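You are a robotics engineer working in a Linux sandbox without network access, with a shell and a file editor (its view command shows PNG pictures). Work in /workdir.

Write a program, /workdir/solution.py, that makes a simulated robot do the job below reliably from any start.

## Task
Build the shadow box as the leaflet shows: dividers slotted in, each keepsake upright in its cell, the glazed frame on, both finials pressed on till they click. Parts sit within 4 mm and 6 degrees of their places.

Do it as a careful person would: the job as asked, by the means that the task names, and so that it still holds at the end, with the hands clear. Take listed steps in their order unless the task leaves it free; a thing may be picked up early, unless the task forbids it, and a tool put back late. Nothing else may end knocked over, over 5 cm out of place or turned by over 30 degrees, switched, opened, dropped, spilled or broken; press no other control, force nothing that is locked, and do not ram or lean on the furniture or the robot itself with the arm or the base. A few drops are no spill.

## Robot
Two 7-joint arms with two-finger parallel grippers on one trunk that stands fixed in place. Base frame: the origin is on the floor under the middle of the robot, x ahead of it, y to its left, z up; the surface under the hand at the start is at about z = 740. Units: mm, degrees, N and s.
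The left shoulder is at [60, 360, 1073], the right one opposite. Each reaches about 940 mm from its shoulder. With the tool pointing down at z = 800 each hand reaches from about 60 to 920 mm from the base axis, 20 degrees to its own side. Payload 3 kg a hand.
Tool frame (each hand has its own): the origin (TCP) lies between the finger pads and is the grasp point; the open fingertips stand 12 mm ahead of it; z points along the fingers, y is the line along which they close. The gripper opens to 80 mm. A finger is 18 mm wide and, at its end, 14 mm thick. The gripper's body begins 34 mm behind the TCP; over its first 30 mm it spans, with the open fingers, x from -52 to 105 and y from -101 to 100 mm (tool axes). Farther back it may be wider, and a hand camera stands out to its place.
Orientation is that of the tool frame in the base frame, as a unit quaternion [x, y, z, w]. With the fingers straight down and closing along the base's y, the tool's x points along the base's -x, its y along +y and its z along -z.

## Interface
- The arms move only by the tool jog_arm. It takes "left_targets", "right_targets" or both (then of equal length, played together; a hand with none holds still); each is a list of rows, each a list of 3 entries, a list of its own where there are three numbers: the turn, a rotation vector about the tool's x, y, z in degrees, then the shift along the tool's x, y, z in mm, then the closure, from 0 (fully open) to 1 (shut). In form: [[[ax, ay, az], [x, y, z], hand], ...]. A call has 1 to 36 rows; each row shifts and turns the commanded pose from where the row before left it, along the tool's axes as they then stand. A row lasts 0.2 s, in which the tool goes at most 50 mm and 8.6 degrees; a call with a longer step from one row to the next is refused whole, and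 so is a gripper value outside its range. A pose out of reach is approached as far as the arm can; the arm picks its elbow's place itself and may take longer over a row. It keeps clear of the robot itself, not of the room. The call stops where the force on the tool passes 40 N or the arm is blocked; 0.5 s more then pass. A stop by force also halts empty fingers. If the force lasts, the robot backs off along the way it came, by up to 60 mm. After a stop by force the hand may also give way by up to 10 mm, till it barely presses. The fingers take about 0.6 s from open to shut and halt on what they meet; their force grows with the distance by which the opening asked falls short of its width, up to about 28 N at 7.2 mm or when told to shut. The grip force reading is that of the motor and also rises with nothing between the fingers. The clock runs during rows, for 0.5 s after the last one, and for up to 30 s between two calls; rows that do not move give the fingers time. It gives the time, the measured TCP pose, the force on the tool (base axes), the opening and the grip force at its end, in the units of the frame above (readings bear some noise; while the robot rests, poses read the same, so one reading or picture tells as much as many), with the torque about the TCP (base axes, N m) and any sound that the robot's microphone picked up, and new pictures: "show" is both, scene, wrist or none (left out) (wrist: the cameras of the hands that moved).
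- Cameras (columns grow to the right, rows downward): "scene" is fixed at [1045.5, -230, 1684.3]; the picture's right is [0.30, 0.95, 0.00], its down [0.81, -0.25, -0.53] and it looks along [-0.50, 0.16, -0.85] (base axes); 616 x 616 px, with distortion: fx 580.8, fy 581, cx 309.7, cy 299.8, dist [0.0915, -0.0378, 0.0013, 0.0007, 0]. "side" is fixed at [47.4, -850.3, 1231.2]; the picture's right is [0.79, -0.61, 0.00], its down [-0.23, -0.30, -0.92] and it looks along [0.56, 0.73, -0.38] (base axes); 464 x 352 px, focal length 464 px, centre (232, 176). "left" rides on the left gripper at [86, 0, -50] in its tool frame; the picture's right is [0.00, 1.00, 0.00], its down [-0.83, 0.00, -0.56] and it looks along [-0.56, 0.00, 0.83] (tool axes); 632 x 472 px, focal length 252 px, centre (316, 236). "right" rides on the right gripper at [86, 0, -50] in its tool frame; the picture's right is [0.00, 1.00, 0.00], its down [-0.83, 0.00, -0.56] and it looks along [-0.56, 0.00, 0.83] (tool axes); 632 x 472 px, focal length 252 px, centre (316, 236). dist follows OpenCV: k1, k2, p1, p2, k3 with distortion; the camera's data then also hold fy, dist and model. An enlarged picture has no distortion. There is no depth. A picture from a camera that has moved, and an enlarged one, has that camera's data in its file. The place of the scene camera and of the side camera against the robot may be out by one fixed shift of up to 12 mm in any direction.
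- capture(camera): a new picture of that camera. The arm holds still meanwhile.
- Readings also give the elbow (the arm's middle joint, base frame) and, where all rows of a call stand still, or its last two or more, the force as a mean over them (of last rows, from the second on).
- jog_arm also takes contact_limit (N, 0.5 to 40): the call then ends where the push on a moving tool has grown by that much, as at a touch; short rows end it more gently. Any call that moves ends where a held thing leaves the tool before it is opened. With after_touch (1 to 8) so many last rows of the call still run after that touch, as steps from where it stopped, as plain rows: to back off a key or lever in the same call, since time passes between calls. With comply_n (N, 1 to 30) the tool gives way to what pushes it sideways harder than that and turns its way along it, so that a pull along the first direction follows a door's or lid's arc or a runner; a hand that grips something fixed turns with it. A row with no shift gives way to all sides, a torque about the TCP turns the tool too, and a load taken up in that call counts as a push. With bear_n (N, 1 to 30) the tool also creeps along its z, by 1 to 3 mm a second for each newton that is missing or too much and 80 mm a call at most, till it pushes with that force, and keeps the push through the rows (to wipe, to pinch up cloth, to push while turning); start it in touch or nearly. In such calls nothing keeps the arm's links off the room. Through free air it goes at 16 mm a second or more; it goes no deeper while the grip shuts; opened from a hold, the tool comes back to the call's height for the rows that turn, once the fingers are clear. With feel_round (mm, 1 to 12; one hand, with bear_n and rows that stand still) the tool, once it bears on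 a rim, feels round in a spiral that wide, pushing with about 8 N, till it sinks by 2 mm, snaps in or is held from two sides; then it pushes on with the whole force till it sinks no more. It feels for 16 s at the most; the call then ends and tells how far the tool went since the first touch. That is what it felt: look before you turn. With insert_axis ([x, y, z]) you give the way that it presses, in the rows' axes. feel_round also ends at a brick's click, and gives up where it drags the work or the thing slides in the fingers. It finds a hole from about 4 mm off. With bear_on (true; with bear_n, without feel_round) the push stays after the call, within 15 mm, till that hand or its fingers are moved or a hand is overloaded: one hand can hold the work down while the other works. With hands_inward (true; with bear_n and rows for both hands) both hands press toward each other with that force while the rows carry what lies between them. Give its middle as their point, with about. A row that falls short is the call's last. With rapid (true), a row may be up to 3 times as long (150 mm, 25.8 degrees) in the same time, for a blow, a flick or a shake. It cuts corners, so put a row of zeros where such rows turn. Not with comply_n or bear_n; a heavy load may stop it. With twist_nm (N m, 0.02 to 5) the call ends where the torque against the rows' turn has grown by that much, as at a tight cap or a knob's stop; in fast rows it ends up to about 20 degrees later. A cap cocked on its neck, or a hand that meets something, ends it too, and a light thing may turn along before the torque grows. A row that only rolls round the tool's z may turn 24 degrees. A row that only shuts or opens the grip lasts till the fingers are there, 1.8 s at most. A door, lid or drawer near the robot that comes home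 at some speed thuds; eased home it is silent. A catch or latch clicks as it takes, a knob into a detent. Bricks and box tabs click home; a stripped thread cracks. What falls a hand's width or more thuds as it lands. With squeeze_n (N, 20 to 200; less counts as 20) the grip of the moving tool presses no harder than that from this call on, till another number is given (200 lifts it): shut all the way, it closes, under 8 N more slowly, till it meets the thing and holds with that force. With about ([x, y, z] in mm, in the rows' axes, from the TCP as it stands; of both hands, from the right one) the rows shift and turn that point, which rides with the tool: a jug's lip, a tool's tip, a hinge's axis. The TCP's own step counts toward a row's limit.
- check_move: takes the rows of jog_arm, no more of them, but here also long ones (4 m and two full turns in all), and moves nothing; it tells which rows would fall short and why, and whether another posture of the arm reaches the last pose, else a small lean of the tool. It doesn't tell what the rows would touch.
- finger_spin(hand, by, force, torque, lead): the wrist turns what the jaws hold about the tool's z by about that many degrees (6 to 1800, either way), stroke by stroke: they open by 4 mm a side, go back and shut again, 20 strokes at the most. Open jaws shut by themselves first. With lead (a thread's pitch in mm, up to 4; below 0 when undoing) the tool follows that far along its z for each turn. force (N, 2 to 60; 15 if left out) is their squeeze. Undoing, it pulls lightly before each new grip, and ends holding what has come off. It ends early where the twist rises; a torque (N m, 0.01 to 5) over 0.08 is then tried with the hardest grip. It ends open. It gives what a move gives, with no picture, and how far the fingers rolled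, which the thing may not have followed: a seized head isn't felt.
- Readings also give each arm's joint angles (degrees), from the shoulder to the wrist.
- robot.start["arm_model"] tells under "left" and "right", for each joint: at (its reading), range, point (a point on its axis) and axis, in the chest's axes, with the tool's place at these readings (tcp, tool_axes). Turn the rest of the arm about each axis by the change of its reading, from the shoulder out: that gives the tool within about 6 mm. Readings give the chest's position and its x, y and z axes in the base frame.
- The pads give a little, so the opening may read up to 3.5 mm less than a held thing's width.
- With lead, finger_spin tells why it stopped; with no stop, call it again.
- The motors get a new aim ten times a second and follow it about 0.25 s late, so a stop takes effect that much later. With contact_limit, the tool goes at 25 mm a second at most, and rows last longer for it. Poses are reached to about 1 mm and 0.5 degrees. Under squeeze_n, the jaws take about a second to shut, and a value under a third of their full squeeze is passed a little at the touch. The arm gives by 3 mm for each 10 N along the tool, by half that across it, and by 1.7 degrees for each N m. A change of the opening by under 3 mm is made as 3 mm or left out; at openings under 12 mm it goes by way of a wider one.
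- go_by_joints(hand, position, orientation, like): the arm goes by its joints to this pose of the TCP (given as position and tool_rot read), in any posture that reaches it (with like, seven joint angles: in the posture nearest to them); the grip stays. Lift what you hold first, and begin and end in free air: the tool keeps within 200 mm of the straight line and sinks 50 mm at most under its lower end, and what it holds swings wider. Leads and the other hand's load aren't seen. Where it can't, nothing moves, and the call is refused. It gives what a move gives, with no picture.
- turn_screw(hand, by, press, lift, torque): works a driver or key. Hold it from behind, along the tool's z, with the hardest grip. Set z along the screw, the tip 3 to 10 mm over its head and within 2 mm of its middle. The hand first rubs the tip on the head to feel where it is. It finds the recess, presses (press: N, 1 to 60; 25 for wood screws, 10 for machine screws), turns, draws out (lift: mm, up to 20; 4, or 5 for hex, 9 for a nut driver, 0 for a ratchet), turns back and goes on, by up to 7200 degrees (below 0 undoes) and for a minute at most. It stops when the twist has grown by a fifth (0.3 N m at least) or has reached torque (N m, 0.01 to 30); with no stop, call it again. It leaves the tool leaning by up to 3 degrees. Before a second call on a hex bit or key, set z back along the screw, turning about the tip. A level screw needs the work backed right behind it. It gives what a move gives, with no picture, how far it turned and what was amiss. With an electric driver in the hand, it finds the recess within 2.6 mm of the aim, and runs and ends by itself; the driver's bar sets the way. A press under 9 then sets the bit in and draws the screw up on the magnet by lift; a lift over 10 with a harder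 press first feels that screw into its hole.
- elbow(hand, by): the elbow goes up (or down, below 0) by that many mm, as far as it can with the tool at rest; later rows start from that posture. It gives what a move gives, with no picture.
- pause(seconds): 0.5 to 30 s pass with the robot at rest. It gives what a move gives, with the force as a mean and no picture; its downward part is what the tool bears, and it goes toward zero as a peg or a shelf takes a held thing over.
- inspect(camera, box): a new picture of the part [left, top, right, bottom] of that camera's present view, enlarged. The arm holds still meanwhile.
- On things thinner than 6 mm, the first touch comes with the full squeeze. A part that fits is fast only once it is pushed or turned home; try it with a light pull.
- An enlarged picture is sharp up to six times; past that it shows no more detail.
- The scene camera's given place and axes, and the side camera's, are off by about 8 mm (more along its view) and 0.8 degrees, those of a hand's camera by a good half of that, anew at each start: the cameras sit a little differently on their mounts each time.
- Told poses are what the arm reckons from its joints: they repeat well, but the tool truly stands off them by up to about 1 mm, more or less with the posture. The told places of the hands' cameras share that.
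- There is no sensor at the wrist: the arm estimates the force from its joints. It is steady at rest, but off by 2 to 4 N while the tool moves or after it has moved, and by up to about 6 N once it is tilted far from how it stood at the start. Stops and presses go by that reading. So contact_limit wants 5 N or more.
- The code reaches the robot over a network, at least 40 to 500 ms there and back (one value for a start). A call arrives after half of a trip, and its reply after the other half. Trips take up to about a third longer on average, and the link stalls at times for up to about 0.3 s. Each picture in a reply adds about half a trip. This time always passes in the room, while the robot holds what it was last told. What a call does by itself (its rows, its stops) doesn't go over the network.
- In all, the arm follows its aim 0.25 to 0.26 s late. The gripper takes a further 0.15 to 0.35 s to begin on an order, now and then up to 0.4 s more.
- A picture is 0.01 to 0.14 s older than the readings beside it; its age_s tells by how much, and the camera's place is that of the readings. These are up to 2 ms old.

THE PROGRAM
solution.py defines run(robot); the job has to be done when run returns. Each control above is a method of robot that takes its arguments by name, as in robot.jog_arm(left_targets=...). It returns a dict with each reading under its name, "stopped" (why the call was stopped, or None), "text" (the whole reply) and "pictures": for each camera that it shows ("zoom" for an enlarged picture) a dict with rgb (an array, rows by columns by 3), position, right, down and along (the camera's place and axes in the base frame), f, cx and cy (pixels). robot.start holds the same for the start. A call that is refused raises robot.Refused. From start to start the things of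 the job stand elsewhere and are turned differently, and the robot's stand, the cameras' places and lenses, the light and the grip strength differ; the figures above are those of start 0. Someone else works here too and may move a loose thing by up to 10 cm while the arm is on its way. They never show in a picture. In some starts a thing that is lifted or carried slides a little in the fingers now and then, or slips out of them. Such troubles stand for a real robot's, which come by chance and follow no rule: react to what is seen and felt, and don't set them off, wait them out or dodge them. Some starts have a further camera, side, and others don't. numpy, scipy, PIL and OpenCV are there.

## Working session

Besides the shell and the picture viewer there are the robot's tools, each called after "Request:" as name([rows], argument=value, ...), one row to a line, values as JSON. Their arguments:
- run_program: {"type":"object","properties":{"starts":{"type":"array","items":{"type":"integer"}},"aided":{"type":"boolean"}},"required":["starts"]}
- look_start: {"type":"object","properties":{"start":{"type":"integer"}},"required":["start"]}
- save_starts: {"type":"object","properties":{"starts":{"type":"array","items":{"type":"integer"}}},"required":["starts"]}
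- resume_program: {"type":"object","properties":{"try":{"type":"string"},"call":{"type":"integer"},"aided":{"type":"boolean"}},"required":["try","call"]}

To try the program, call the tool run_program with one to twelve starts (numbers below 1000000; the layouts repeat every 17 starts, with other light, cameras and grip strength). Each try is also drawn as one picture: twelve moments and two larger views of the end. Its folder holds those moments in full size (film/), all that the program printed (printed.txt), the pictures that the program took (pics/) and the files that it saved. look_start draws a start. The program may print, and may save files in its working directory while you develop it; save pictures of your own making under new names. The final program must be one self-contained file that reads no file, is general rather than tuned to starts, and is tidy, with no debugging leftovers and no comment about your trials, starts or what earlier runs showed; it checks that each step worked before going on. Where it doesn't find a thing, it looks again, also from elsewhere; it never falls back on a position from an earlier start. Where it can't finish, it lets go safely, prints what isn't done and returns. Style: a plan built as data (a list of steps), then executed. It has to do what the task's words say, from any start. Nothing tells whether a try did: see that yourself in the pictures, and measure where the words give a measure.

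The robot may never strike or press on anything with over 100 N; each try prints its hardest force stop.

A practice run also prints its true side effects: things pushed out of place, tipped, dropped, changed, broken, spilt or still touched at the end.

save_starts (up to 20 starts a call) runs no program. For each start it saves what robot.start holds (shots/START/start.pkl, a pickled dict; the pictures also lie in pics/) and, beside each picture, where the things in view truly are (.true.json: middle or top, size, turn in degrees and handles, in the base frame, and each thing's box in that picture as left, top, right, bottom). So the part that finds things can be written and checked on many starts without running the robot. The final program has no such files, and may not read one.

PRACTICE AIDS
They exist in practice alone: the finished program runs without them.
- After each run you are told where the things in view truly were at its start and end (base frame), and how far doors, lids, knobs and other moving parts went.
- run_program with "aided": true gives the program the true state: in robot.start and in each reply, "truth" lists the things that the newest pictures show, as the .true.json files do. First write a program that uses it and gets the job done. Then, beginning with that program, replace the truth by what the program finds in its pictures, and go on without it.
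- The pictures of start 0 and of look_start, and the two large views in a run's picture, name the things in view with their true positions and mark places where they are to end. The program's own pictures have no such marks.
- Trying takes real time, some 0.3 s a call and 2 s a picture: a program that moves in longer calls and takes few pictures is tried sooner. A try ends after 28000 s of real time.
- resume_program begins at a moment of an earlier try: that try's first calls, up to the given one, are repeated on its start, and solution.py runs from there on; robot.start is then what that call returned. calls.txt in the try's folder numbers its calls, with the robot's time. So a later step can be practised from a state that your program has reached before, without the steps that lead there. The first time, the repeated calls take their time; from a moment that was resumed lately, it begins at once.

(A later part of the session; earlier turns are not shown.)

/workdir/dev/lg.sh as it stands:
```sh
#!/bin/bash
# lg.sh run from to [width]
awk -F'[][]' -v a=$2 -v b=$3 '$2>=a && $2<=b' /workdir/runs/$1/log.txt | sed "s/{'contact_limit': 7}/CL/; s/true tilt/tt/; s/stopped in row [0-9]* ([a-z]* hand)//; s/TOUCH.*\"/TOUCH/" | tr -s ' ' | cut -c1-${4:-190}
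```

Request:
run_program(starts=[181,182,183,184,185,186,187,188,189,190,191,192])

```text
start 181: the program ran to its end; ended at 1583 s after 875 calls; force stops 0; side effects: none; picture: runs/043_start181/film.png
truly, at the start (base frame, mm): shadow box case middle [550.0, -50.0, 774.0], turned -90.0 degrees; long teal divider middle [544.0, 220.0, 766.0], turned -90.0 degrees; short yellow divider middle [612.0, 220.0, 766.0], turned -90.0 degrees; long teal divider middle [578.0, 220.0, 766.0], turned -90.0 degrees; short yellow divider middle [646.0, 220.0, 766.0], turned -90.0 degrees; red cotton reel middle [325.0, -267.0, 757.0], turned 97.0 degrees; white watch face middle [361.0, 153.0, 753.0], turned -153.0 degrees; tiny green ink bottle middle [391.0, -1.0, 760.0], turned -13.0 degrees; orange toadstool middle [521.0, 353.0, 761.0], turned -159.0 degrees; pink cast rose middle [343.0, -53.0, 757.0], turned -156.0 degrees; blue thimble middle [387.0, 284.0, 759.0], turned -58.0 degrees; gold cog middle [447.0, 169.0, 754.0], turned 52.0 degrees; purple china knob middle [337.0, 47.0, 759.0], turned 90.0 degrees; small brown nest middle [437.0, 336.0, 760.0], turned 109.0 degrees; glazed gold frame middle [560.0, -325.0, 754.0], turned -90.0 degrees; black finial middle [372.0, -147.0, 756.0], turned 91.0 degrees
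truly, at the end (base frame, mm): shadow box case middle [551.0, -51.0, 774.0], turned -89.0 degrees; long teal divider middle [570.0, -50.0, 767.0], turned -89.0 degrees; short yellow divider middle [542.0, -84.0, 767.0], turned 1.0 degrees; long teal divider middle [513.0, -51.0, 767.0], turned -89.0 degrees; short yellow divider middle [541.0, -18.0, 767.0], turned 0.0 degrees; red cotton reel middle [598.0, 14.0, 766.0], turned 76.0 degrees; white watch face middle [599.0, -52.0, 759.0], turned -161.0 degrees; tiny green ink bottle middle [601.0, -118.0, 766.0], turned -13.0 degrees; orange toadstool middle [540.0, 14.0, 767.0], turned 165.0 degrees; pink cast rose middle [541.0, -52.0, 763.0], turned 159.0 degrees; blue thimble middle [542.0, -119.0, 765.0], turned -21.0 degrees; gold cog middle [483.0, 14.0, 760.0], turned 53.0 degrees; purple china knob middle [484.0, -51.0, 765.0], turned 55.0 degrees; small brown nest middle [484.0, -117.0, 766.0], turned 109.0 degrees; glazed gold frame middle [543.0, -50.0, 788.0], turned -89.0 degrees; black finial middle [543.0, -154.0, 803.0], turned 92.0 degrees
1617s cpu 93s n 875 377:fingers met something on their way to co

start 182: the program ran to its end; ended at 1736 s after 1236 calls; force stops 0; side effects: none; picture: runs/043_start182/film.png
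truly, at the start (base frame, mm): shadow box case middle [499.0, 0.0, 774.0], turned -90.0 degrees; long teal divider middle [494.0, 270.0, 766.0], turned -90.0 degrees; short yellow divider middle [562.0, 270.0, 766.0], turned -90.0 degrees; long teal divider middle [528.0, 270.0, 766.0], turned -90.0 degrees; short yellow divider middle [596.0, 270.0, 766.0], turned -90.0 degrees; red cotton reel middle [287.0, 45.0, 760.0], turned -84.0 degrees; white watch face middle [310.0, 122.0, 753.0], turned -96.0 degrees; tiny green ink bottle middle [507.0, 431.0, 756.0], turned 13.0 degrees; orange toadstool middle [373.0, 396.0, 761.0], turned 35.0 degrees; pink cast rose middle [308.0, -95.0, 757.0], turned -170.0 degrees; blue thimble middle [318.0, 263.0, 759.0], turned 176.0 degrees; gold cog middle [357.0, 314.0, 754.0], turned -165.0 degrees; purple china knob middle [411.0, 183.0, 759.0], turned -5.0 degrees; small brown nest middle [569.0, 403.0, 760.0], turned 20.0 degrees; glazed gold frame middle [510.0, -275.0, 754.0], turned -90.0 degrees; black finial middle [355.0, 0.0, 756.0], turned 108.0 degrees
truly, at the end (base frame, mm): shadow box case middle [498.0, 0.0, 774.0], turned -90.0 degrees; long teal divider middle [460.0, 1.0, 767.0], turned -90.0 degrees; short yellow divider middle [489.0, -32.0, 767.0], turned -1.0 degrees; long teal divider middle [518.0, 0.0, 767.0], turned -90.0 degrees; short yellow divider middle [489.0, 33.0, 767.0], turned -1.0 degrees; red cotton reel middle [287.0, 45.0, 760.0], turned -84.0 degrees; white watch face middle [310.0, 122.0, 753.0], turned -96.0 degrees; tiny green ink bottle middle [450.0, 632.0, 754.0], turned -80.0 degrees; orange toadstool middle [373.0, 396.0, 761.0], turned 35.0 degrees; pink cast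 rose middle [308.0, -95.0, 757.0], turned -170.0 degrees; blue thimble middle [318.0, 263.0, 759.0], turned 176.0 degrees; gold cog middle [357.0, 314.0, 754.0], turned -165.0 degrees; purple china knob middle [411.0, 183.0, 759.0], turned -5.0 degrees; small brown nest middle [569.0, 403.0, 760.0], turned 20.0 degrees; glazed gold frame middle [510.0, -275.0, 754.0], turned -90.0 degrees; black finial middle [355.0, 0.0, 756.0], turned 108.0 degrees
Stopped: the ink bottle was not found. Not done: stand in the ink bottle at (66
1578s cpu 91s n 1236 246:fingers missed ink bottle; 347:ink bottle was not found; 451:ink bottle was not found; 550:ink bottle was not found; 649:ink bottle was not found; 754:ink bottle was not found; 764:left hand fell short; 811:right hand fell short; 921:ink bottle was not found; 1021:ink bottle was not found; 1126:ink bottle was not found; 1230

start 183: the program ran to its end; ended at 2931 s after 1681 calls; force stops 0; side effects: none; picture: runs/043_start183/film.png
truly, at the start (base frame, mm): shadow box case middle [699.0, 0.0, 774.0], turned -90.0 degrees; long teal divider middle [694.0, 270.0, 766.0], turned -90.0 degrees; short yellow divider middle [762.0, 270.0, 766.0], turned -90.0 degrees; long teal divider middle [728.0, 270.0, 766.0], turned -90.0 degrees; short yellow divider middle [796.0, 270.0, 766.0], turned -90.0 degrees; red cotton reel middle [476.0, -135.0, 758.0], turned 108.0 degrees; white watch face middle [616.0, 162.0, 753.0], turned 162.0 degrees; tiny green ink bottle middle [577.0, 325.0, 760.0], turned -152.0 degrees; orange toadstool middle [638.0, 351.0, 761.0], turned 25.0 degrees; pink cast rose middle [476.0, -227.0, 753.0], turned 171.0 degrees; blue thimble middle [731.0, 412.0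, 759.0], turned -4.0 degrees; gold cog middle [630.0, 244.0, 754.0], turned -176.0 degrees; purple china knob middle [640.0, -215.0, 759.0], turned -176.0 degrees; small brown nest middle [473.0, 111.0, 756.0], turned -85.0 degrees; glazed gold frame middle [717.0, -370.0, 754.0], turned 14.0 degrees; black finial middle [471.0, -46.0, 748.0], turned -2.0 degrees
truly, at the end (base frame, mm): shadow box case middle [697.0, -2.0, 774.0], turned -91.0 degrees; long teal divider middle [659.0, -2.0, 767.0], turned -91.0 degrees; short yellow divider middle [687.0, -36.0, 767.0], turned -1.0 degrees; long teal divider middle [717.0, -3.0, 767.0], turned -91.0 degrees; short yellow divider middle [688.0, 30.0, 767.0], turned -1.0 degrees; red cotton reel middle [748.0, 63.0, 766.0], turned 106.0 degrees; white watch face middle [745.0, -4.0, 759.0], turned 161.0 degrees; tiny green ink bottle middle [743.0, -70.0, 766.0], turned -154.0 degrees; orange toadstool middle [688.0, 64.0, 767.0], turned 59.0 degrees; pink cast rose middle [688.0, -3.0, 763.0], turned 172.0 degrees; blue thimble middle [686.0, -68.0, 765.0], turned 30.0 degrees; gold cog middle [630.0, 64.0, 760.0], turned -177.0 degrees; purple china knob middle [628.0, -2.0, 765.0], turned -140.0 degrees; small brown nest middle [628.0, -68.0, 766.0], turned -86.0 degrees; glazed gold frame middle [686.0, -2.0, 788.0], turned 89.0 degrees; black finial middle [471.0, -46.0, 748.0], turned -2.0 degrees
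Stopped: the left hand fell short. Not done: press on the finial at (103, 0
2388s cpu 170s n 1681 880:finial was not found; 893:stopped in row 5 (left hand): arm was bl; 950:left hand fell short; 1032:left hand fell short; 1246:finial was not found; 1418:stopped in row 15 (left hand): arm was b; 1454:left hand fell short; 1471:left hand fell short; 1477:left hand fell short; 1658:finial was not found; 1675:left hand fell sho

start 184: the program ran to its end; ended at 1500 s after 796 calls; force stops 0; side effects: none; picture: runs/043_start184/film.png
truly, at the start (base frame, mm): shadow box case middle [499.0, 0.0, 774.0], turned -90.0 degrees; long teal divider middle [494.0, 270.0, 766.0], turned -90.0 degrees; short yellow divider middle [562.0, 270.0, 766.0], turned -90.0 degrees; long teal divider middle [528.0, 270.0, 766.0], turned -90.0 degrees; short yellow divider middle [596.0, 270.0, 766.0], turned -90.0 degrees; red cotton reel middle [275.0, 45.0, 757.0], turned -97.0 degrees; white watch face middle [297.0, 174.0, 753.0], turned -135.0 degrees; tiny green ink bottle middle [345.0, 394.0, 760.0], turned -46.0 degrees; orange toadstool middle [573.0, 144.0, 761.0], turned -66.0 degrees; pink cast rose middle [289.0, -57.0, 757.0], turned -141.0 degrees; blue thimble middle [365.0, 66.0, 759.0], turned 123.0 degrees; gold cog middle [350.0, 256.0, 754.0], turned -130.0 degrees; purple china knob middle [423.0, 236.0, 759.0], turned -9.0 degrees; small brown nest middle [361.0, 177.0, 760.0], turned 180.0 degrees; glazed gold frame middle [510.0, -275.0, 754.0], turned -90.0 degrees; black finial middle [373.0, -228.0, 756.0], turned 16.0 degrees
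truly, at the end (base frame, mm): shadow box case middle [499.0, 2.0, 774.0], turned -91.0 degrees; long teal divider middle [460.0, 3.0, 767.0], turned -90.0 degrees; short yellow divider middle [489.0, -31.0, 767.0], turned -1.0 degrees; long teal divider middle [518.0, 2.0, 767.0], turned -90.0 degrees; short yellow divider middle [489.0, 36.0, 767.0], turned -1.0 degrees; red cotton reel middle [548.0, 66.0, 766.0], turned -102.0 degrees; white watch face middle [547.0, 0.0, 759.0], turned -136.0 degrees; tiny green ink bottle middle [546.0, -65.0, 766.0], turned -46.0 degrees; orange toadstool middle [490.0, 70.0, 767.0], turned 23.0 degrees; pink cast rose middle [488.0, 1.0, 763.0], turned -101.0 degrees; blue thimble middle [488.0, -65.0, 765.0], turned 159.0 degrees; gold cog middle [432.0, 70.0, 760.0], turned -131.0 degrees; purple china knob middle [431.0, 4.0, 765.0], turned 26.0 degrees; small brown nest middle [431.0, -63.0, 766.0], turned 179.0 degrees; glazed gold frame middle [489.0, 3.0, 788.0], turned -90.0 degrees; black finial middle [488.0, -100.0, 803.0], turned 18.0 degrees
1493s cpu 81s n 796

start 185: the program ran to its end; ended at 588 s after 353 calls; force stops 0; side effects: none; picture: runs/043_start185/film.png
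truly, at the start (base frame, mm): shadow box case middle [750.0, -50.0, 774.0], turned -90.0 degrees; long teal divider middle [744.0, 220.0, 766.0], turned -90.0 degrees; short yellow divider middle [812.0, 220.0, 766.0], turned -90.0 degrees; long teal divider middle [778.0, 220.0, 766.0], turned -90.0 degrees; short yellow divider middle [846.0, 220.0, 766.0], turned -90.0 degrees; red cotton reel middle [595.0, 133.0, 760.0], turned -78.0 degrees; white watch face middle [594.0, 308.0, 753.0], turned -47.0 degrees; tiny green ink bottle middle [522.0, 113.0, 756.0], turned 82.0 degrees; orange toadstool middle [580.0, 248.0, 761.0], turned -15.0 degrees; pink cast rose middle [605.0, 80.0, 757.0], turned -5.0 degrees; blue thimble middle [630.0, 249.0, 759.0], turned -50.0 degrees; gold cog middle [565.0, 4.0, 754.0], turned 45.0 degrees; purple china knob middle [522.0, -300.0, 755.0], turned -83.0 degrees; small brown nest middle [677.0, 302.0, 760.0], turned -86.0 degrees; glazed gold frame middle [741.0, -386.0, 754.0], turned -102.0 degrees; black finial middle [751.0, -186.0, 756.0], turned -179.0 degrees
truly, at the end (base frame, mm): shadow box case middle [751.0, -49.0, 774.0], turned -90.0 degrees; long teal divider middle [713.0, -49.0, 767.0], turned -90.0 degrees; short yellow divider middle [741.0, -82.0, 767.0], turned 0.0 degrees; long teal divider middle [771.0, -49.0, 767.0], turned -90.0 degrees; short yellow divider middle [849.0, 220.0, 766.0], turned -90.0 degrees; red cotton reel middle [595.0, 133.0, 760.0], turned -78.0 degrees; white watch face middle [594.0, 308.0, 753.0], turned -47.0 degrees; tiny green ink bottle middle [522.0, 113.0, 756.0], turned 82.0 degrees; orange toadstool middle [580.0, 248.0, 761.0], turned -15.0 degrees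; pink cast rose middle [605.0, 80.0, 757.0], turned -5.0 degrees; blue thimble middle [630.0, 249.0, 759.0], turned -50.0 degrees; gold cog middle [565.0, 4.0, 754.0], turned 45.0 degrees; purple china knob middle [522.0, -300.0, 755.0], turned -83.0 degrees; small brown nest middle [677.0, 302.0, 760.0], turned -86.0 degrees; glazed gold frame middle [741.0, -386.0, 754.0], turned -102.0 degrees; black finial middle [751.0, -186.0, 756.0], turned -179.0 degrees
Stopped: no hand can get at the short divider. Not done: slot in the short divider at (
642s cpu 69s n 353 192:aside short divider; 192:no hand can get at short divider; 206:aside short divider; 206:no hand can get at short divider; 220:aside short divider; 220:no hand can get at short divider; 234:aside short divider; 234:no hand can get at short divider; 248:aside short divider; 248:no hand can get at short divider; 262:aside short

start 186: the program ran to its end; ended at 1409 s after 902 calls; force stops 0; side effects: none; picture: runs/043_start186/film.png
truly, at the start (base frame, mm): shadow box case middle [749.0, 50.0, 774.0], turned -90.0 degrees; long teal divider middle [744.0, 320.0, 766.0], turned -90.0 degrees; short yellow divider middle [812.0, 320.0, 766.0], turned -90.0 degrees; long teal divider middle [778.0, 320.0, 766.0], turned -90.0 degrees; short yellow divider middle [846.0, 320.0, 766.0], turned -90.0 degrees; red cotton reel middle [543.0, 72.0, 760.0], turned 98.0 degrees; white watch face middle [600.0, 76.0, 753.0], turned -29.0 degrees; tiny green ink bottle middle [524.0, 158.0, 756.0], turned 84.0 degrees; orange toadstool middle [648.0, 528.0, 753.0], turned 1.0 degrees; pink cast rose middle [589.0, -260.0, 757.0], turned -127.0 degrees; blue thimble middle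 [693.0, 483.0, 751.0], turned -147.0 degrees; gold cog middle [530.0, 285.0, 752.0], turned 103.0 degrees; purple china knob middle [619.0, 275.0, 759.0], turned -149.0 degrees; small brown nest middle [633.0, 355.0, 760.0], turned 93.0 degrees; glazed gold frame middle [760.0, -225.0, 754.0], turned -90.0 degrees; black finial middle [587.0, -23.0, 756.0], turned -44.0 degrees
truly, at the end (base frame, mm): shadow box case middle [745.0, 53.0, 774.0], turned -90.0 degrees; long teal divider middle [707.0, 53.0, 767.0], turned -90.0 degrees; short yellow divider middle [736.0, 19.0, 767.0], turned 0.0 degrees; long teal divider middle [765.0, 53.0, 767.0], turned -90.0 degrees; short yellow divider middle [736.0, 87.0, 767.0], turned 0.0 degrees; red cotton reel middle [792.0, 121.0, 766.0], turned 99.0 degrees; white watch face middle [792.0, 55.0, 759.0], turned -28.0 degrees; tiny green ink bottle middle [794.0, -12.0, 766.0], turned 80.0 degrees; orange toadstool middle [734.0, 119.0, 767.0], turned -139.0 degrees; pink cast rose middle [735.0, 53.0, 763.0], turned -164.0 degrees; blue thimble middle [736.0, -13.0, 765.0], turned -91.0 degrees; gold cog middle [676.0, 118.0, 760.0], turned 111.0 degrees; purple china knob middle [677.0, 52.0, 765.0], turned 176.0 degrees; small brown nest middle [677.0, -13.0, 766.0], turned 94.0 degrees; glazed gold frame middle [735.0, 53.0, 788.0], turned -90.0 degrees; black finial middle [736.0, -50.0, 803.0], turned -44.0 degrees
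1474s cpu 83s n 902 466:aside toadstool; 469:relay; 503:stopped in row 4 (right hand): held thin; 529:aside toadstool; 533:relay

start 187: the program ran to its end; ended at 1297 s after 834 calls; force stops 0; side effects: none; picture: runs/043_start187/film.png
truly, at the start (base frame, mm): shadow box case middle [650.0, -50.0, 774.0], turned -90.0 degrees; long teal divider middle [644.0, 220.0, 766.0], turned -90.0 degrees; short yellow divider middle [712.0, 220.0, 766.0], turned -90.0 degrees; long teal divider middle [678.0, 220.0, 766.0], turned -90.0 degrees; short yellow divider middle [746.0, 220.0, 766.0], turned -90.0 degrees; red cotton reel middle [448.0, 124.0, 760.0], turned -81.0 degrees; white watch face middle [521.0, 180.0, 753.0], turned -175.0 degrees; tiny green ink bottle middle [471.0, 337.0, 760.0], turned -143.0 degrees; orange toadstool middle [552.0, 320.0, 761.0], turned 178.0 degrees; pink cast rose middle [492.0, -105.0, 757.0], turned 73.0 degrees; blue thimble middle [466.0, 247.0, 759.0], turned 77.0 degrees; gold cog middle [421.0, -127.0, 751.0], turned 123.0 degrees; purple china knob middle [441.0, -229.0, 759.0], turned 149.0 degrees; small brown nest middle [426.0, 45.0, 757.0], turned -133.0 degrees; glazed gold frame middle [601.0, -415.0, 754.0], turned 90.0 degrees; black finial middle [565.0, -189.0, 756.0], turned 158.0 degrees
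truly, at the end (base frame, mm): shadow box case middle [648.0, -53.0, 774.0], turned -89.0 degrees; long teal divider middle [609.0, -54.0, 767.0], turned -89.0 degrees; short yellow divider middle [638.0, -87.0, 767.0], turned 1.0 degrees; long teal divider middle [667.0, -52.0, 767.0], turned -89.0 degrees; short yellow divider middle [638.0, -19.0, 767.0], turned 1.0 degrees; red cotton reel middle [695.0, 14.0, 766.0], turned -79.0 degrees; white watch face middle [696.0, -54.0, 759.0], turned -174.0 degrees; tiny green ink bottle middle [698.0, -119.0, 766.0], turned -140.0 degrees; orange toadstool middle [636.0, 13.0, 767.0], turned 142.0 degrees; pink cast rose middle [638.0, -52.0, 763.0], turned 38.0 degrees; blue thimble middle [639.0, -120.0, 765.0], turned 42.0 degrees; gold cog middle [579.0, 11.0, 760.0], turned 125.0 degrees; purple china knob middle [581.0, -55.0, 765.0], turned 114.0 degrees; small brown nest middle [581.0, -121.0, 766.0], turned -136.0 degrees; glazed gold frame middle [637.0, -52.0, 788.0], turned 91.0 degrees; black finial middle [640.0, -156.0, 803.0], turned 87.0 degrees
1397s cpu 82s n 834 256:ink bottle has been moved

start 188: the program ran to its end; ended at 1374 s after 806 calls; force stops 0; side effects: none; picture: runs/043_start188/film.png
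truly, at the start (base frame, mm): shadow box case middle [600.0, 0.0, 774.0], turned -90.0 degrees; long teal divider middle [594.0, 270.0, 766.0], turned -90.0 degrees; short yellow divider middle [662.0, 270.0, 766.0], turned -90.0 degrees; long teal divider middle [628.0, 270.0, 766.0], turned -90.0 degrees; short yellow divider middle [696.0, 270.0, 766.0], turned -90.0 degrees; red cotton reel middle [440.0, -70.0, 760.0], turned -90.0 degrees; white watch face middle [478.0, 160.0, 753.0], turned -177.0 degrees; tiny green ink bottle middle [465.0, 394.0, 760.0], turned -85.0 degrees; orange toadstool middle [467.0, 349.0, 761.0], turned -180.0 degrees; pink cast rose middle [450.0, -300.0, 757.0], turned -153.0 degrees; blue thimble middle [389.0, 28.0, 759.0], turned -169.0 degrees; gold cog middle [378.0, -136.0, 752.0], turned -122.0 degrees; purple china knob middle [404.0, -210.0, 759.0], turned -6.0 degrees; small brown nest middle [402.0, 116.0, 760.0], turned 145.0 degrees; glazed gold frame middle [610.0, -275.0, 754.0], turned -90.0 degrees; black finial middle [453.0, 17.0, 756.0], turned -131.0 degrees
truly, at the end (base frame, mm): shadow box case middle [600.0, -3.0, 774.0], turned -88.0 degrees; long teal divider middle [562.0, -4.0, 767.0], turned -89.0 degrees; short yellow divider middle [591.0, -37.0, 767.0], turned 2.0 degrees; long teal divider middle [620.0, -3.0, 767.0], turned -89.0 degrees; short yellow divider middle [590.0, 30.0, 767.0], turned 2.0 degrees; red cotton reel middle [647.0, 64.0, 766.0], turned -88.0 degrees; white watch face middle [649.0, -3.0, 759.0], turned -175.0 degrees; tiny green ink bottle middle [652.0, -68.0, 766.0], turned -45.0 degrees; orange toadstool middle [588.0, 62.0, 767.0], turned 146.0 degrees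; pink cast rose middle [591.0, -5.0, 763.0], turned 172.0 degrees; blue thimble middle [593.0, -69.0, 765.0], turned 158.0 degrees; gold cog middle [530.0, 59.0, 760.0], turned -120.0 degrees; purple china knob middle [533.0, -6.0, 765.0], turned -41.0 degrees; small brown nest middle [536.0, -72.0, 766.0], turned 147.0 degrees; glazed gold frame middle [591.0, -2.0, 788.0], turned -88.0 degrees; black finial middle [593.0, -106.0, 803.0], turned -130.0 degrees
1442s cpu 77s n 806

start 189: the program ran to its end; ended at 1404 s after 896 calls; force stops 0; side effects: none; picture: runs/043_start189/film.png
truly, at the start (base frame, mm): shadow box case middle [599.0, 0.0, 774.0], turned -90.0 degrees; long teal divider middle [594.0, 270.0, 766.0], turned -90.0 degrees; short yellow divider middle [662.0, 270.0, 766.0], turned -90.0 degrees; long teal divider middle [628.0, 270.0, 766.0], turned -90.0 degrees; short yellow divider middle [696.0, 270.0, 766.0], turned -90.0 degrees; red cotton reel middle [404.0, -351.0, 760.0], turned -147.0 degrees; white watch face middle [506.0, 202.0, 753.0], turned 19.0 degrees; tiny green ink bottle middle [416.0, -81.0, 760.0], turned 164.0 degrees; orange toadstool middle [456.0, 298.0, 761.0], turned -46.0 degrees; pink cast rose middle [375.0, 9.0, 753.0], turned 77.0 degrees; blue thimble middle [372.0, 206.0, 751.0], turned -144.0 degrees; gold cog middle [440.0, 70.0, 754.0], turned -90.0 degrees; purple china knob middle [468.0, -182.0, 759.0], turned -120.0 degrees; small brown nest middle [373.0, 139.0, 756.0], turned -34.0 degrees; glazed gold frame middle [610.0, -275.0, 754.0], turned -90.0 degrees; black finial middle [437.0, -275.0, 756.0], turned 143.0 degrees
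truly, at the end (base frame, mm): shadow box case middle [599.0, 0.0, 774.0], turned -90.0 degrees; long teal divider middle [619.0, 0.0, 767.0], turned -90.0 degrees; short yellow divider middle [589.0, -34.0, 767.0], turned 0.0 degrees; long teal divider middle [561.0, 0.0, 767.0], turned -90.0 degrees; short yellow divider middle [590.0, 33.0, 767.0], turned 0.0 degrees; red cotton reel middle [647.0, 65.0, 766.0], turned -145.0 degrees; white watch face middle [648.0, -1.0, 759.0], turned 17.0 degrees; tiny green ink bottle middle [648.0, -67.0, 766.0], turned 166.0 degrees; orange toadstool middle [591.0, 65.0, 767.0], turned -10.0 degrees; pink cast rose middle [589.0, -2.0, 763.0], turned 112.0 degrees; blue thimble middle [589.0, -67.0, 765.0], turned -179.0 degrees; gold cog middle [532.0, 66.0, 760.0], turned -91.0 degrees; purple china knob middle [531.0, -3.0, 765.0], turned -82.0 degrees; small brown nest middle [532.0, -67.0, 766.0], turned -32.0 degrees; glazed gold frame middle [589.0, -1.0, 788.0], turned -90.0 degrees; black finial middle [590.0, 103.0, 803.0], turned 153.0 degrees
1566s cpu 95s n 896 212:fingers met something on their way to sh; 241:fingers met something on their way to sh; 270:fingers met something on their way to sh

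start 190: the program ran to its end; ended at 1313 s after 834 calls; force stops 0; side effects: none; picture: runs/043_start190/film.png
truly, at the start (base frame, mm): shadow box case middle [639.0, -80.0, 774.0], turned 179.0 degrees; long teal divider middle [644.0, 220.0, 766.0], turned -90.0 degrees; short yellow divider middle [712.0, 220.0, 766.0], turned -90.0 degrees; long teal divider middle [678.0, 220.0, 766.0], turned -90.0 degrees; short yellow divider middle [746.0, 220.0, 766.0], turned -90.0 degrees; red cotton reel middle [438.0, -140.0, 760.0], turned -33.0 degrees; white watch face middle [504.0, 171.0, 753.0], turned 36.0 degrees; tiny green ink bottle middle [567.0, 186.0, 760.0], turned 102.0 degrees; orange toadstool middle [493.0, 250.0, 761.0], turned 81.0 degrees; pink cast rose middle [490.0, -190.0, 757.0], turned -90.0 degrees; blue thimble middle [516.0, 348.0, 759.0], turned 118.0 degrees; gold cog middle [508.0, -270.0, 754.0], turned 134.0 degrees; purple china knob middle [477.0, 9.0, 759.0], turned -134.0 degrees; small brown nest middle [442.0, 187.0, 760.0], turned -21.0 degrees; glazed gold frame middle [674.0, -404.0, 754.0], turned 174.0 degrees; black finial middle [452.0, -73.0, 756.0], turned 163.0 degrees
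truly, at the end (base frame, mm): shadow box case middle [636.0, -79.0, 774.0], turned 179.0 degrees; long teal divider middle [636.0, -98.0, 767.0], turned -1.0 degrees; short yellow divider middle [603.0, -68.0, 767.0], turned -91.0 degrees; long teal divider middle [637.0, -41.0, 767.0], turned -1.0 degrees; short yellow divider middle [670.0, -69.0, 767.0], turned -91.0 degrees; red cotton reel middle [701.0, -129.0, 766.0], turned 20.0 degrees; white watch face middle [636.0, -129.0, 759.0], turned -19.0 degrees; tiny green ink bottle middle [568.0, -128.0, 766.0], turned 102.0 degrees; orange toadstool middle [702.0, -71.0, 767.0], turned 26.0 degrees; pink cast rose middle [636.0, -69.0, 763.0], turned -36.0 degrees; blue thimble middle [570.0, -68.0, 765.0], turned 58.0 degrees; gold cog middle [704.0, -12.0, 760.0], turned -173.0 degrees; purple china knob middle [637.0, -12.0, 765.0], turned -176.0 degrees; small brown nest middle [572.0, -11.0, 766.0], turned -22.0 degrees; glazed gold frame middle [637.0, -70.0, 788.0], turned 179.0 degrees; black finial middle [533.0, -68.0, 803.0], turned 162.0 degrees
1392s cpu 85s n 834 570:china knob has been moved

start 191: the program ran to its end; ended at 1315 s after 806 calls; force stops 0; side effects: none; picture: runs/043_start191/film.png
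truly, at the start (base frame, mm): shadow box case middle [500.0, -50.0, 774.0], turned -90.0 degrees; long teal divider middle [494.0, 220.0, 766.0], turned -90.0 degrees; short yellow divider middle [562.0, 220.0, 766.0], turned -90.0 degrees; long teal divider middle [528.0, 220.0, 766.0], turned -90.0 degrees; short yellow divider middle [596.0, 220.0, 766.0], turned -90.0 degrees; red cotton reel middle [314.0, 121.0, 760.0], turned 121.0 degrees; white watch face middle [385.0, 247.0, 753.0], turned -166.0 degrees; tiny green ink bottle middle [319.0, 229.0, 760.0], turned 132.0 degrees; orange toadstool middle [368.0, 383.0, 757.0], turned 82.0 degrees; pink cast rose middle [264.0, -344.0, 749.0], turned 91.0 degrees; blue thimble middle [343.0, -57.0, 759.0], turned 101.0 degrees; gold cog middle [422.0, 149.0, 754.0], turned -81.0 degrees; purple china knob middle [322.0, -110.0, 759.0], turned -85.0 degrees; small brown nest middle [321.0, 311.0, 760.0], turned -105.0 degrees; glazed gold frame middle [510.0, -325.0, 754.0], turned -90.0 degrees; black finial middle [327.0, -193.0, 756.0], turned -31.0 degrees
truly, at the end (base frame, mm): shadow box case middle [500.0, -49.0, 774.0], turned -90.0 degrees; long teal divider middle [462.0, -49.0, 767.0], turned -90.0 degrees; short yellow divider middle [491.0, -83.0, 767.0], turned 0.0 degrees; long teal divider middle [519.0, -49.0, 767.0], turned -90.0 degrees; short yellow divider middle [491.0, -15.0, 767.0], turned 0.0 degrees; red cotton reel middle [547.0, 16.0, 766.0], turned 121.0 degrees; white watch face middle [549.0, -49.0, 759.0], turned -165.0 degrees; tiny green ink bottle middle [548.0, -115.0, 766.0], turned 131.0 degrees; orange toadstool middle [491.0, 16.0, 767.0], turned 119.0 degrees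; pink cast rose middle [490.0, -50.0, 763.0], turned 127.0 degrees; blue thimble middle [490.0, -115.0, 765.0], turned 64.0 degrees; gold cog middle [433.0, 17.0, 760.0], turned -80.0 degrees; purple china knob middle [433.0, -48.0, 765.0], turned -121.0 degrees; small brown nest middle [432.0, -115.0, 766.0], turned -105.0 degrees; glazed gold frame middle [491.0, -48.0, 788.0], turned -90.0 degrees; black finial middle [491.0, -152.0, 803.0], turned -21.0 degrees
1387s cpu 79s n 806 445:slide

start 192: the program ran to its end; ended at 1382 s after 808 calls; force stops 0; side effects: none; picture: runs/043_start192/film.png
truly, at the start (base frame, mm): shadow box case middle [500.0, -50.0, 774.0], turned -90.0 degrees; long teal divider middle [494.0, 220.0, 766.0], turned -90.0 degrees; short yellow divider middle [562.0, 220.0, 766.0], turned -90.0 degrees; long teal divider middle [528.0, 220.0, 766.0], turned -90.0 degrees; short yellow divider middle [596.0, 220.0, 766.0], turned -90.0 degrees; red cotton reel middle [355.0, 113.0, 760.0], turned 80.0 degrees; white watch face middle [318.0, -64.0, 753.0], turned 73.0 degrees; tiny green ink bottle middle [288.0, 88.0, 760.0], turned -113.0 degrees; orange toadstool middle [454.0, 322.0, 761.0], turned 59.0 degrees; pink cast rose middle [278.0, -152.0, 754.0], turned 103.0 degrees; blue thimble middle [366.0, 316.0, 759.0], turned 175.0 degrees; gold cog middle [305.0, -309.0, 754.0], turned 174.0 degrees; purple china knob middle [315.0, 255.0, 759.0], turned 65.0 degrees; small brown nest middle [300.0, 175.0, 760.0], turned -56.0 degrees; glazed gold frame middle [510.0, -325.0, 754.0], turned -90.0 degrees; black finial middle [277.0, 30.0, 748.0], turned -26.0 degrees
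truly, at the end (base frame, mm): shadow box case middle [498.0, -52.0, 774.0], turned -89.0 degrees; long teal divider middle [517.0, -51.0, 767.0], turned -89.0 degrees; short yellow divider middle [489.0, -85.0, 767.0], turned 1.0 degrees; long teal divider middle [459.0, -53.0, 767.0], turned -88.0 degrees; short yellow divider middle [488.0, -19.0, 767.0], turned 1.0 degrees; red cotton reel middle [546.0, 14.0, 766.0], turned 81.0 degrees; white watch face middle [547.0, -51.0, 759.0], turned 75.0 degrees; tiny green ink bottle middle [547.0, -117.0, 766.0], turned -105.0 degrees; orange toadstool middle [487.0, 13.0, 767.0], turned 25.0 degrees; pink cast rose middle [489.0, -51.0, 763.0], turned 70.0 degrees; blue thimble middle [491.0, -116.0, 765.0], turned 141.0 degrees; gold cog middle [430.0, 13.0, 760.0], turned 22.0 degrees; purple china knob middle [431.0, -53.0, 765.0], turned 32.0 degrees; small brown nest middle [433.0, -119.0, 766.0], turned -54.0 degrees; glazed gold frame middle [489.0, -52.0, 788.0], turned -89.0 degrees; black finial middle [486.0, 51.0, 803.0], turned -20.0 degrees
1458s cpu 82s n 808 U
```

```bash
cd /workdir; dev/lg.sh 043_start182 225 275 | grep -v -E 'align|elbow' | head -40; echo; dev/lg.sh 043_start185 170 215 | grep -v -E 'align|elbow' | head -60
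```

```text
[229] round ink bottle [227, 229] shift [-1.1 0.3 4.6] tilt 31 like [2.8 2.6] 
[229] examined ink bottle [509.3 431.4 746.4] yaw -132.9 tilt 31.4 
[229] misplacement [494.4 9.4]
[229] misplacement [494.4 9.4]
[235] edges case [233, 235] shift [-0.4 -0.1 -0. ] -0.01 tilt 0.0 q 0.88 
[235] edges case [233, 235] shift [-0.4 -0.1 -0. ] -0.01 tilt 0.0 q 0.88 
[235] transfer left cost 7.4 open 28.5 drop 0 grip [ 0. 0. 29.5] pick [498.8 420.1 771.6] [ 23. -21.4 0. -114.9] put [546.6 -66.1 783.5] [ 0. 0. -0. -0.6]
[243] shift_of ink bottle [0.3 1.6]
[244] jog left CL [498.8, 420.3, 771.8] F [-1.2, -0.6, -1.6] w 28.8 []
[246] SETBACK the fingers missed the ink bottle
[255] edges case [253, 255] shift [ 0.1 0.3 -0. ] 0.04 tilt 0.0 q 0.86 
[255] edges case [253, 255] shift [ 0.1 0.3 -0. ] 0.04 tilt 0.0 q 0.87 
[255] examined case [489. 0.8 748. ] yaw -90.6 tilt 0.0 
[261] round ink bottle [259, 261] shift [ 94.9 33.8 -48.9] tilt 115 like [0. 0.] 
[261] settle 2 [599.7 471.3 714.3] yaw 90.0 tilt 119.5 up ratio 0.0
[264] assign ink bottle False [509.3 431.4 746.4] yaw -132.9 tilt 31.4
[264] assign ink bottle False [509.3 431.4 746.4] yaw -132.9 tilt 31.4

[170] jog left {'contact_limit': 12} [742.5, -82.6, 791.7] F [1.7, 0.1, 0.7] w 3.6 []
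[171] jog left {'contact_limit': 12} [743.6, -83.3, 788.7] F [-1.1, 2.6, 1.3] w 3.6 []
[172] jog left CL [744.3, -83.6, 784.4] F [-0.4, 2.9, 1.8] w 3.6 [": TOUCH]
[173] jog left {'contact_limit': 12} [742.0, -81.9, 785.2] F [0.9, 2.1, 1.0] w 3.6 []
[174] jog left {'contact_limit': 12} [741.9, -82.4, 782.7] F [0.5, 3.3, 2.6] w 3.6 []
[175] jog left CL [742.5, -82.3, 780.1] F [0.8, 3.0, 4.5] w 3.6 []
[182] edges case [180, 182] shift [ 0.6 0.6 -0. ] 0.10 tilt 0.0 q 0.69 
[182] edges case [180, 182] shift [ 0.6 0.6 -0. ] 0.11 tilt 0.0 q 0.69 
[182] examined case [742. -49.5 748. ] yaw -89.8 tilt 0.0 
[187] edges short divider [185, 187] shift [-1. 0.1 -0. ] -0.09 tilt 0.0 q 0.72 
[187] edges short divider [185, 187] shift [3.7 0.3 0. ] 0.05 tilt 0.0 q 0.52 
[187] edges short divider [185, 187] shift [ 3.7 0.4 -3. ] 0.11 tilt 2.8 q 0.58 
[187] edges short divider [185, 187] shift [ 4.7 0.3 -2.2] 0.23 tilt 2.5 q 0.57 
[187] examined short divider [741. -82.1 754. ] yaw 0.0 tilt 0.0 
[187] misplacement [1.3 0. ]
[187] STEP 3 slot in the short divider at (-33, 0)
[192] edges short divider [190, 192] shift [ 3.6 1.1 -0. ] 0.09 tilt 0.0 q 0.71 
[192] edges short divider [190, 192] shift [ 3.6 1.1 -0. ] 0.09 tilt 0.0 q 0.72 
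[192] edges short divider [190, 192] shift [ 3.6 1.6 -1.5] 0.09 tilt 1.1 q 0.87 
[192] edges short divider [190, 192] shift [ 0. 0.5 -1.5] -0.00 tilt 1.1 q 0.87 
[192] examined short divider [850. 218.9 753. ] yaw 90.1 tilt 0.0 
[192] misplacement [325.7 1. ]
[192] ASIDE short divider
[192] SETBACK no hand can get at the short divider
[199] edges case [197, 199] shift [ 0.2 -0. -0. ] -0.01 tilt 0.0 q 0.77 
[199] edges case [197, 199] shift [ 0.2 -0. -0. ] -0.01 tilt 0.0 q 0.78 
[199] examined case [742.1 -49.5 748. ] yaw -89.8 tilt 0.0 
[206] divider short divider [202, 204, 206] shift [ 0.6 0.8 -0.5] [850.9 219.7 752.5] yaw 90.2 tilt 1.0 like [0.9 1.1 2.4] 
[206] edges short divider [202, 204, 206] shift [-0.7 0.1 -0. ] -0.08 tilt 0.0 q 0.62 
[206] edges short divider [202, 204, 206] shift [-0.7 0.1 -0. ] -0.08 tilt 0.0 q 0.61 
[206] edges short divider [202, 204, 206] shift [-0.3 -0.1 -1.5] -0.04 tilt 1.0 q 0.67 
[206] edges short divider [202, 204, 206] shift [ 0. -0.2 -1.3] -0.00 tilt 0.9 q 0.71 
[206] examined short divider [850.2 219.8 753. ] yaw 90.1 tilt 0.0 
[206] misplacement [326.7 1. ]
[206] ASIDE short divider
[206] SETBACK no hand can get at the short divider
[213] edges case [211, 213] shift [-0.4 0.2 -0. ] 0.01 tilt 0.0 q 0.76 
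[213] edges case [211, 213] shift [-0.4 0.1 -0. ] 0.01 tilt 0.0 q 0.76 
[213] examined case [741.8 -49.3 748. ] yaw -89.8 tilt 0.0 
```

```bash
cd /workdir; dev/lg.sh 043_start183 0 66 | grep assign;  dev/lg.sh 043_start183 740 1060 | grep -v -E 'align|elbow|edges' | head -80
```

```text
[63] assign glazed frame True [ 714.4 -370.3 748. ] yaw 15.0 tilt 0.0
[63] assign long divider True [694.4 269.7 753. ] yaw 90.0 tilt 0.0
[63] assign long divider True [728.4 269.7 753. ] yaw 90.0 tilt 0.0
[63] assign short divider True [796.4 267.7 753. ] yaw 90.0 tilt 0.0
[63] assign short divider True [762.4 267.7 753. ] yaw 90.0 tilt 0.0
[63] assign ink bottle True [576.4 321.7 748. ] yaw 0.0 tilt 0.0
[63] assign watch face True [614.4 159.7 748. ] yaw 0.0 tilt 0.0
[63] assign cotton reel True [ 478.4 -136.3 740. ] yaw 0.0 tilt 0.0
[63] assign thimble True [730.4 409.7 748. ] yaw 0.0 tilt 0.0
[63] assign rose True [ 472.4 -230.3 740. ] yaw 0.0 tilt 0.0
[63] assign toadstool True [638.4 349.7 748. ] yaw 0.0 tilt 0.0
[63] assign nest True [470.4 109.7 740. ] yaw 0.0 tilt 0.0
[63] assign china knob True [ 640.4 -216.3 748. ] yaw 0.0 tilt 0.0
[63] assign cog True [628.4 243.7 748. ] yaw 0.0 tilt 0.0
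[63] assign finial True [470.4 -46.3 740. ] yaw 0.0 tilt 0.0
[63] assign finial True [ 478.4 -186.3 740. ] yaw 0.0 tilt 0.0
[740] check left hand would fall short: row 3 (row 3: the arm would meet the other arm; short by 220.0 mm and 6.0 degrees; no clear posture reaches the last pose from here)
[741] check right hand would fall short: row 2 (row 2: joint 5, 6 at its end (1 is at the shoulder); short by 164.0 mm and 6.0 degrees; another posture of the arm reaches t
[760] assign finial True [ 708.4 -414.3 748. ] yaw 0.0 tilt 0.0
[763] check right hand would fall short: row 2, 3 (row 2: joint 5, 6 at its end (1 is at the shoulder); short by 91.0 mm and 0.0 degrees; another posture of the arm reaches
[764] check right hand would fall short: row 2, 3 (row 2: joint 5, 6 at its end (1 is at the shoulder); short by 91.0 mm and 0.0 degrees; another posture of the arm reaches
[764] assign finial True [ 726.4 -472.3 740. ] yaw 0.0 tilt 0.0
[765] check right hand would fall short: row 2, 3 (row 2: joint 5, 6 at its end (1 is at the shoulder); short by 94.0 mm and 0.0 degrees; another posture of the arm reaches
[766] check right hand would fall short: row 2, 3 (row 2: joint 5, 6 at its end (1 is at the shoulder); short by 94.0 mm and 0.0 degrees; another posture of the arm reaches
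[766] assign finial True [ 622.4 -122.3 748. ] yaw 0.0 tilt 0.0
[767] check right hand would fall short: row 2, 3, 4, 5, 6 (row 2: joint 5, 6 at its end (1 is at the shoulder); short by 236.0 mm and 1.0 degrees; another posture of the a
[768] check right hand would fall short: row 2, 3, 4, 5, 6 (row 2: joint 5, 6 at its end (1 is at the shoulder); short by 236.0 mm and 1.0 degrees; another posture of the a
[769] check left hand would fall short: row 5, 6, 7 (row 5: the arm would meet the other arm; short by 69.0 mm and 8.0 degrees; another posture of the arm reaches the last 
[770] check left hand would fall short: row 5, 6, 7 (row 5: the arm would meet the other arm; short by 69.0 mm and 8.0 degrees; another posture of the arm reaches the last 
[771] check right hand would fall short: row 2 (row 2: joint 5, 6 at its end (1 is at the shoulder); short by 29.0 mm and 11.0 degrees; another posture of the arm reaches t
[772] check left hand would fall short: row 3 (row 3: the arm would meet the other arm; short by 233.0 mm and 6.0 degrees; no clear posture reaches the last pose from here)
[773] check right hand would fall short: row 2 (row 2: joint 5, 6 at its end (1 is at the shoulder); short by 144.0 mm and 6.0 degrees; another posture of the arm reaches t
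[774] check right hand would fall short: row 2 (row 2: joint 5, 6 at its end (1 is at the shoulder); short by 275.0 mm and 8.0 degrees; another posture of the arm reaches t
[780] check right hand would fall short: row 2 (row 2: joint 5, 6 at its end (1 is at the shoulder); short by 231.0 mm and 12.0 degrees; another posture of the arm reaches 
[781] check left hand would fall short: row 3 (row 3: the arm would meet the other arm; short by 11.0 mm and 0.0 degrees; no clear posture reaches the last pose from here; 
[793] assign finial True [ 544.4 -144.3 748. ] yaw 0.0 tilt 0.0
[796] check right hand would fall short: row 4, 5, 6, 10, 11 (row 4: joint 6 at its end (1 is at the shoulder); short by 81.0 mm and 15.0 degrees; another posture of the ar
[797] check left hand would fall short: row 3, 4, 5, 6, 7, 8, 9, 10, 11 (row 3: the arm would meet the other arm; short by 33.0 mm and 5.0 degrees; another posture of the a
[798] check right hand would fall short: row 3, 4, 5, 6, 7, 8, 9, 10 (row 3: joint 5, 6, 7 at its end (1 is at the shoulder); short by 25.0 mm and 16.0 degrees; another pos
[799] check left hand would fall short: row 5, 6, 7, 8 (row 5: the arm would meet the other arm; short by 10.0 mm and 28.0 degrees; no clear posture reaches the last pose f
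[799] assign finial True [796.4 343.7 748. ] yaw 0.0 tilt 0.0
[816] round finial [804, 806, 808, 812, 816] shift [ 6.6 -6.3 -9.7] tilt 45 like [0.5 0.6 0.9 0.5 0.9] 
[816] settle 5 [806.5 338.2 748.4] yaw 180.0 tilt 90.0 up ratio 1.11
[816] assign finial True [ 722.4 -168.3 748. ] yaw 0.0 tilt 0.0
[818] check right hand would fall short: row 2, 3, 4, 5, 6, 7, 8, 9, 10, 11 (row 2: joint 5, 6 at its end (1 is at the shoulder); short by 19.0 mm and 5.0 degrees; another 
[819] check left hand would fall short: row 4, 5, 6, 9, 10, 11 (row 4: the arm would meet the other arm; short by 53.0 mm and 10.0 degrees; no clear posture reaches the las
[820] check right hand would fall short: row 2, 3, 4, 5, 6, 7, 8, 9, 10, 11 (row 2: joint 5, 6 at its end (1 is at the shoulder); short by 10.0 mm and 6.0 degrees; another 
[821] check left hand would fall short: row 3 (row 3: the arm would meet the other arm; short by 74.0 mm and 2.0 degrees; no clear posture reaches the last pose from here; 
[822] check right hand would fall short: row 2 (row 2: joint 5, 6 at its end (1 is at the shoulder); short by 8.0 mm and 10.0 degrees; another posture of the arm reaches th
[823] check right hand would fall short: row 2 (row 2: joint 5, 6 at its end (1 is at the shoulder); short by 158.0 mm and 13.0 degrees; another posture of the arm reaches 
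[824] check right hand would fall short: row 2 (row 2: joint 5, 6 at its end (1 is at the shoulder); short by 251.0 mm and 7.0 degrees; another posture of the arm reaches t
[831] check right hand would fall short: row 2 (row 2: joint 5, 6 at its end (1 is at the shoulder); short by 203.0 mm and 12.0 degrees; another posture of the arm reaches 
[832] check left hand would fall short: row 3 (row 3: the arm would meet the other arm; short by 76.0 mm and 2.0 degrees; no clear posture reaches the last pose from here)
[845] assign finial True [ 648.4 -224.3 748. ] yaw 0.0 tilt 0.0
[849] check right hand would fall short: row 2, 3, 4, 5, 6, 7, 8, 9, 10 (row 2: joint 5, 6 at its end (1 is at the shoulder); short by 98.0 mm and 15.0 degrees; another pos
[850] check left hand would fall short: row 3, 4, 5, 6, 7, 8, 9, 10, 11 (row 3: the arm would meet the other arm; short by 12.0 mm and 1.0 degrees; no clear posture reaches
[851] check right hand would fall short: row 2, 3, 4 (row 2: joint 5, 6 at its end (1 is at the shoulder); short by 188.0 mm and 27.0 degrees; another posture of the arm re
[852] check left hand would fall short: row 3, 4, 5, 6, 7 (row 3: the arm would meet the other arm; short by 70.0 mm and 4.0 degrees; no clear posture reaches the last pose
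[852] assign finial True [764.4 339.7 748. ] yaw 0.0 tilt 0.0
[869] round finial [856, 858, 860, 864, 869] shift [ 4. -1.4 -11.5] tilt 63 like [0.6 0.6 0.8 0.4 0. ] 
[869] settle 5 [774.6 339. 745.4] yaw 180.0 tilt 90.0 up ratio 1.034
[869] assign finial True [764.4 113.7 748. ] yaw 0.0 tilt 0.0
[880] round finial [872, 874, 876, 878, 880] shift [ 11.6 -14.2 -2.9] tilt 91 like [ 0.8 1.4 -0.3 0.7 -0.2] 
[880] settle 5 [782.6 97.4 755.5] yaw 150.0 tilt 90.0 up ratio 0.816
[880] SETBACK the finial was not found
[887] examined glazed frame [686.6 -2.3 782. ] yaw -91.1 tilt 0.0 
[893] jog left {} [702.6, -121.6, 919.5] F [-0.5, -0.7, -0.3] w 80.1 [': the arm was blocked (arm near the other arm); the commanded pose is now the measured one']
[893] SETBACK : the arm was blocked (arm near the other arm); the commanded pose is now the measured one
[900] examined glazed frame [686.6 -2.2 782. ] yaw -91.1 tilt 0.0 
[901] check left hand would fall short: row 4, 5 (row 4: the arm would meet the other arm; short by 20.0 mm and 2.0 degrees; no clear posture reaches the last pose from her
[904] check right hand would fall short: row 2, 3, 4, 5 (row 2: joint 5, 6 at its end (1 is at the shoulder); short by 22.0 mm and 5.0 degrees; another posture of the arm r
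[905] check right hand would fall short: row 2, 3 (row 2: joint 5, 6 at its end (1 is at the shoulder); short by 252.0 mm and 13.0 degrees; another posture of the arm reach
[906] check left hand would fall short: row 3 (row 3: the arm would meet the other arm; short by 13.0 mm and 0.0 degrees; another posture of the arm reaches the last pose)
[907] check right hand would fall short: row 2 (row 2: joint 5, 6 at its end (1 is at the shoulder); short by 50.0 mm and 12.0 degrees; another posture of the arm reaches t
[908] check left hand would fall short: row 3 (row 3: the arm would meet the other arm; short by 222.0 mm and 6.0 degrees; no clear posture reaches the last pose from here)
[909] check right hand would fall short: row 2 (row 2: joint 5, 6 at its end (1 is at the shoulder); short by 164.0 mm and 6.0 degrees; another posture of the arm reaches t
[928] assign finial True [ 704.4 -456.3 740. ] yaw 0.0 tilt 0.0
[931] check right hand would fall short: row 2, 3 (row 2: joint 5, 6 at its end (1 is at the shoulder); short by 69.0 mm and 1.0 degrees; another posture of the arm reaches
[932] check right hand would fall short: row 2, 3 (row 2: joint 5, 6 at its end (1 is at the shoulder); short by 69.0 mm and 1.0 degrees; another posture of the arm reaches
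[932] assign finial True [ 692.4 -416.3 748. ] yaw 0.0 tilt 0.0
[933] check right hand would fall short: row 2, 3 (row 2: joint 5, 6 at its end (1 is at the shoulder); short by 69.0 mm and 1.0 degrees; another posture of the arm reaches
[934] check right hand would fall short: row 2, 3 (row 2: joint 5, 6 at its end (1 is at the shoulder); short by 69.0 mm and 1.0 degrees; another posture of the arm reaches
[934] assign finial True [ 544.4 -146.3 748. ] yaw 0.0 tilt 0.0
[935] check right hand would fall short: row 2, 3, 4 (row 2: joint 5, 6 at its end (1 is at the shoulder); short by 134.0 mm and 1.0 degrees; another posture of the arm rea
[936] check right hand would fall short: row 2, 3, 4 (row 2: joint 5, 6 at its end (1 is at the shoulder); short by 134.0 mm and 1.0 degrees; another posture of the arm rea
[937] check left hand would fall short: row 4, 5, 6, 7 (row 4: the arm would meet the other arm; short by 53.0 mm and 10.0 degrees; another posture of the arm reaches the l
[938] check left hand would fall short: row 4, 5, 6, 7 (row 4: the arm would meet the other arm; short by 53.0 mm and 10.0 degrees; another posture of the arm reaches the l
[939] check right hand would fall short: row 2 (row 2: joint 5, 6 at its end (1 is at the shoulder); short by 28.0 mm and 11.0 degrees; another posture of the arm reaches t
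[940] check left hand would fall short: row 3 (row 3: the arm would meet the other arm; short by 238.0 mm and 6.0 degrees; no clear posture reaches the last pose from here)
[941] check right hand would fall short: row 2 (row 2: joint 5, 6 at its end (1 is at the shoulder); short by 143.0 mm and 6.0 degrees; another posture of the arm reaches t
[942] check right hand would fall short: row 2 (row 2: joint 5, 6 at its end (1 is at the shoulder); short by 274.0 mm and 7.0 degrees; another posture of the arm reaches t
[948] check right hand would fall short: row 2 (row 2: joint 5, 6 at its end (1 is at the shoulder); short by 229.0 mm and 12.0 degrees; another posture of the arm reaches 
[950] jog left {} [619.2, -110.8, 947.3] F [-2.1, 15.1, 3.9] w 78.3 ['left hand out of reach, approached as far as the arm can: row 13 (row 13: the arm would meet the other arm; short by 3.0
[950] SETBACK the left hand fell short
[957] examined glazed frame [686.6 -2.2 782. ] yaw -91.1 tilt 0.0 
[958] check left hand would fall short: row 4 (row 4: the arm would meet the other arm; short by 34.0 mm and 4.0 degrees; no clear posture reaches the last pose from here; 
```

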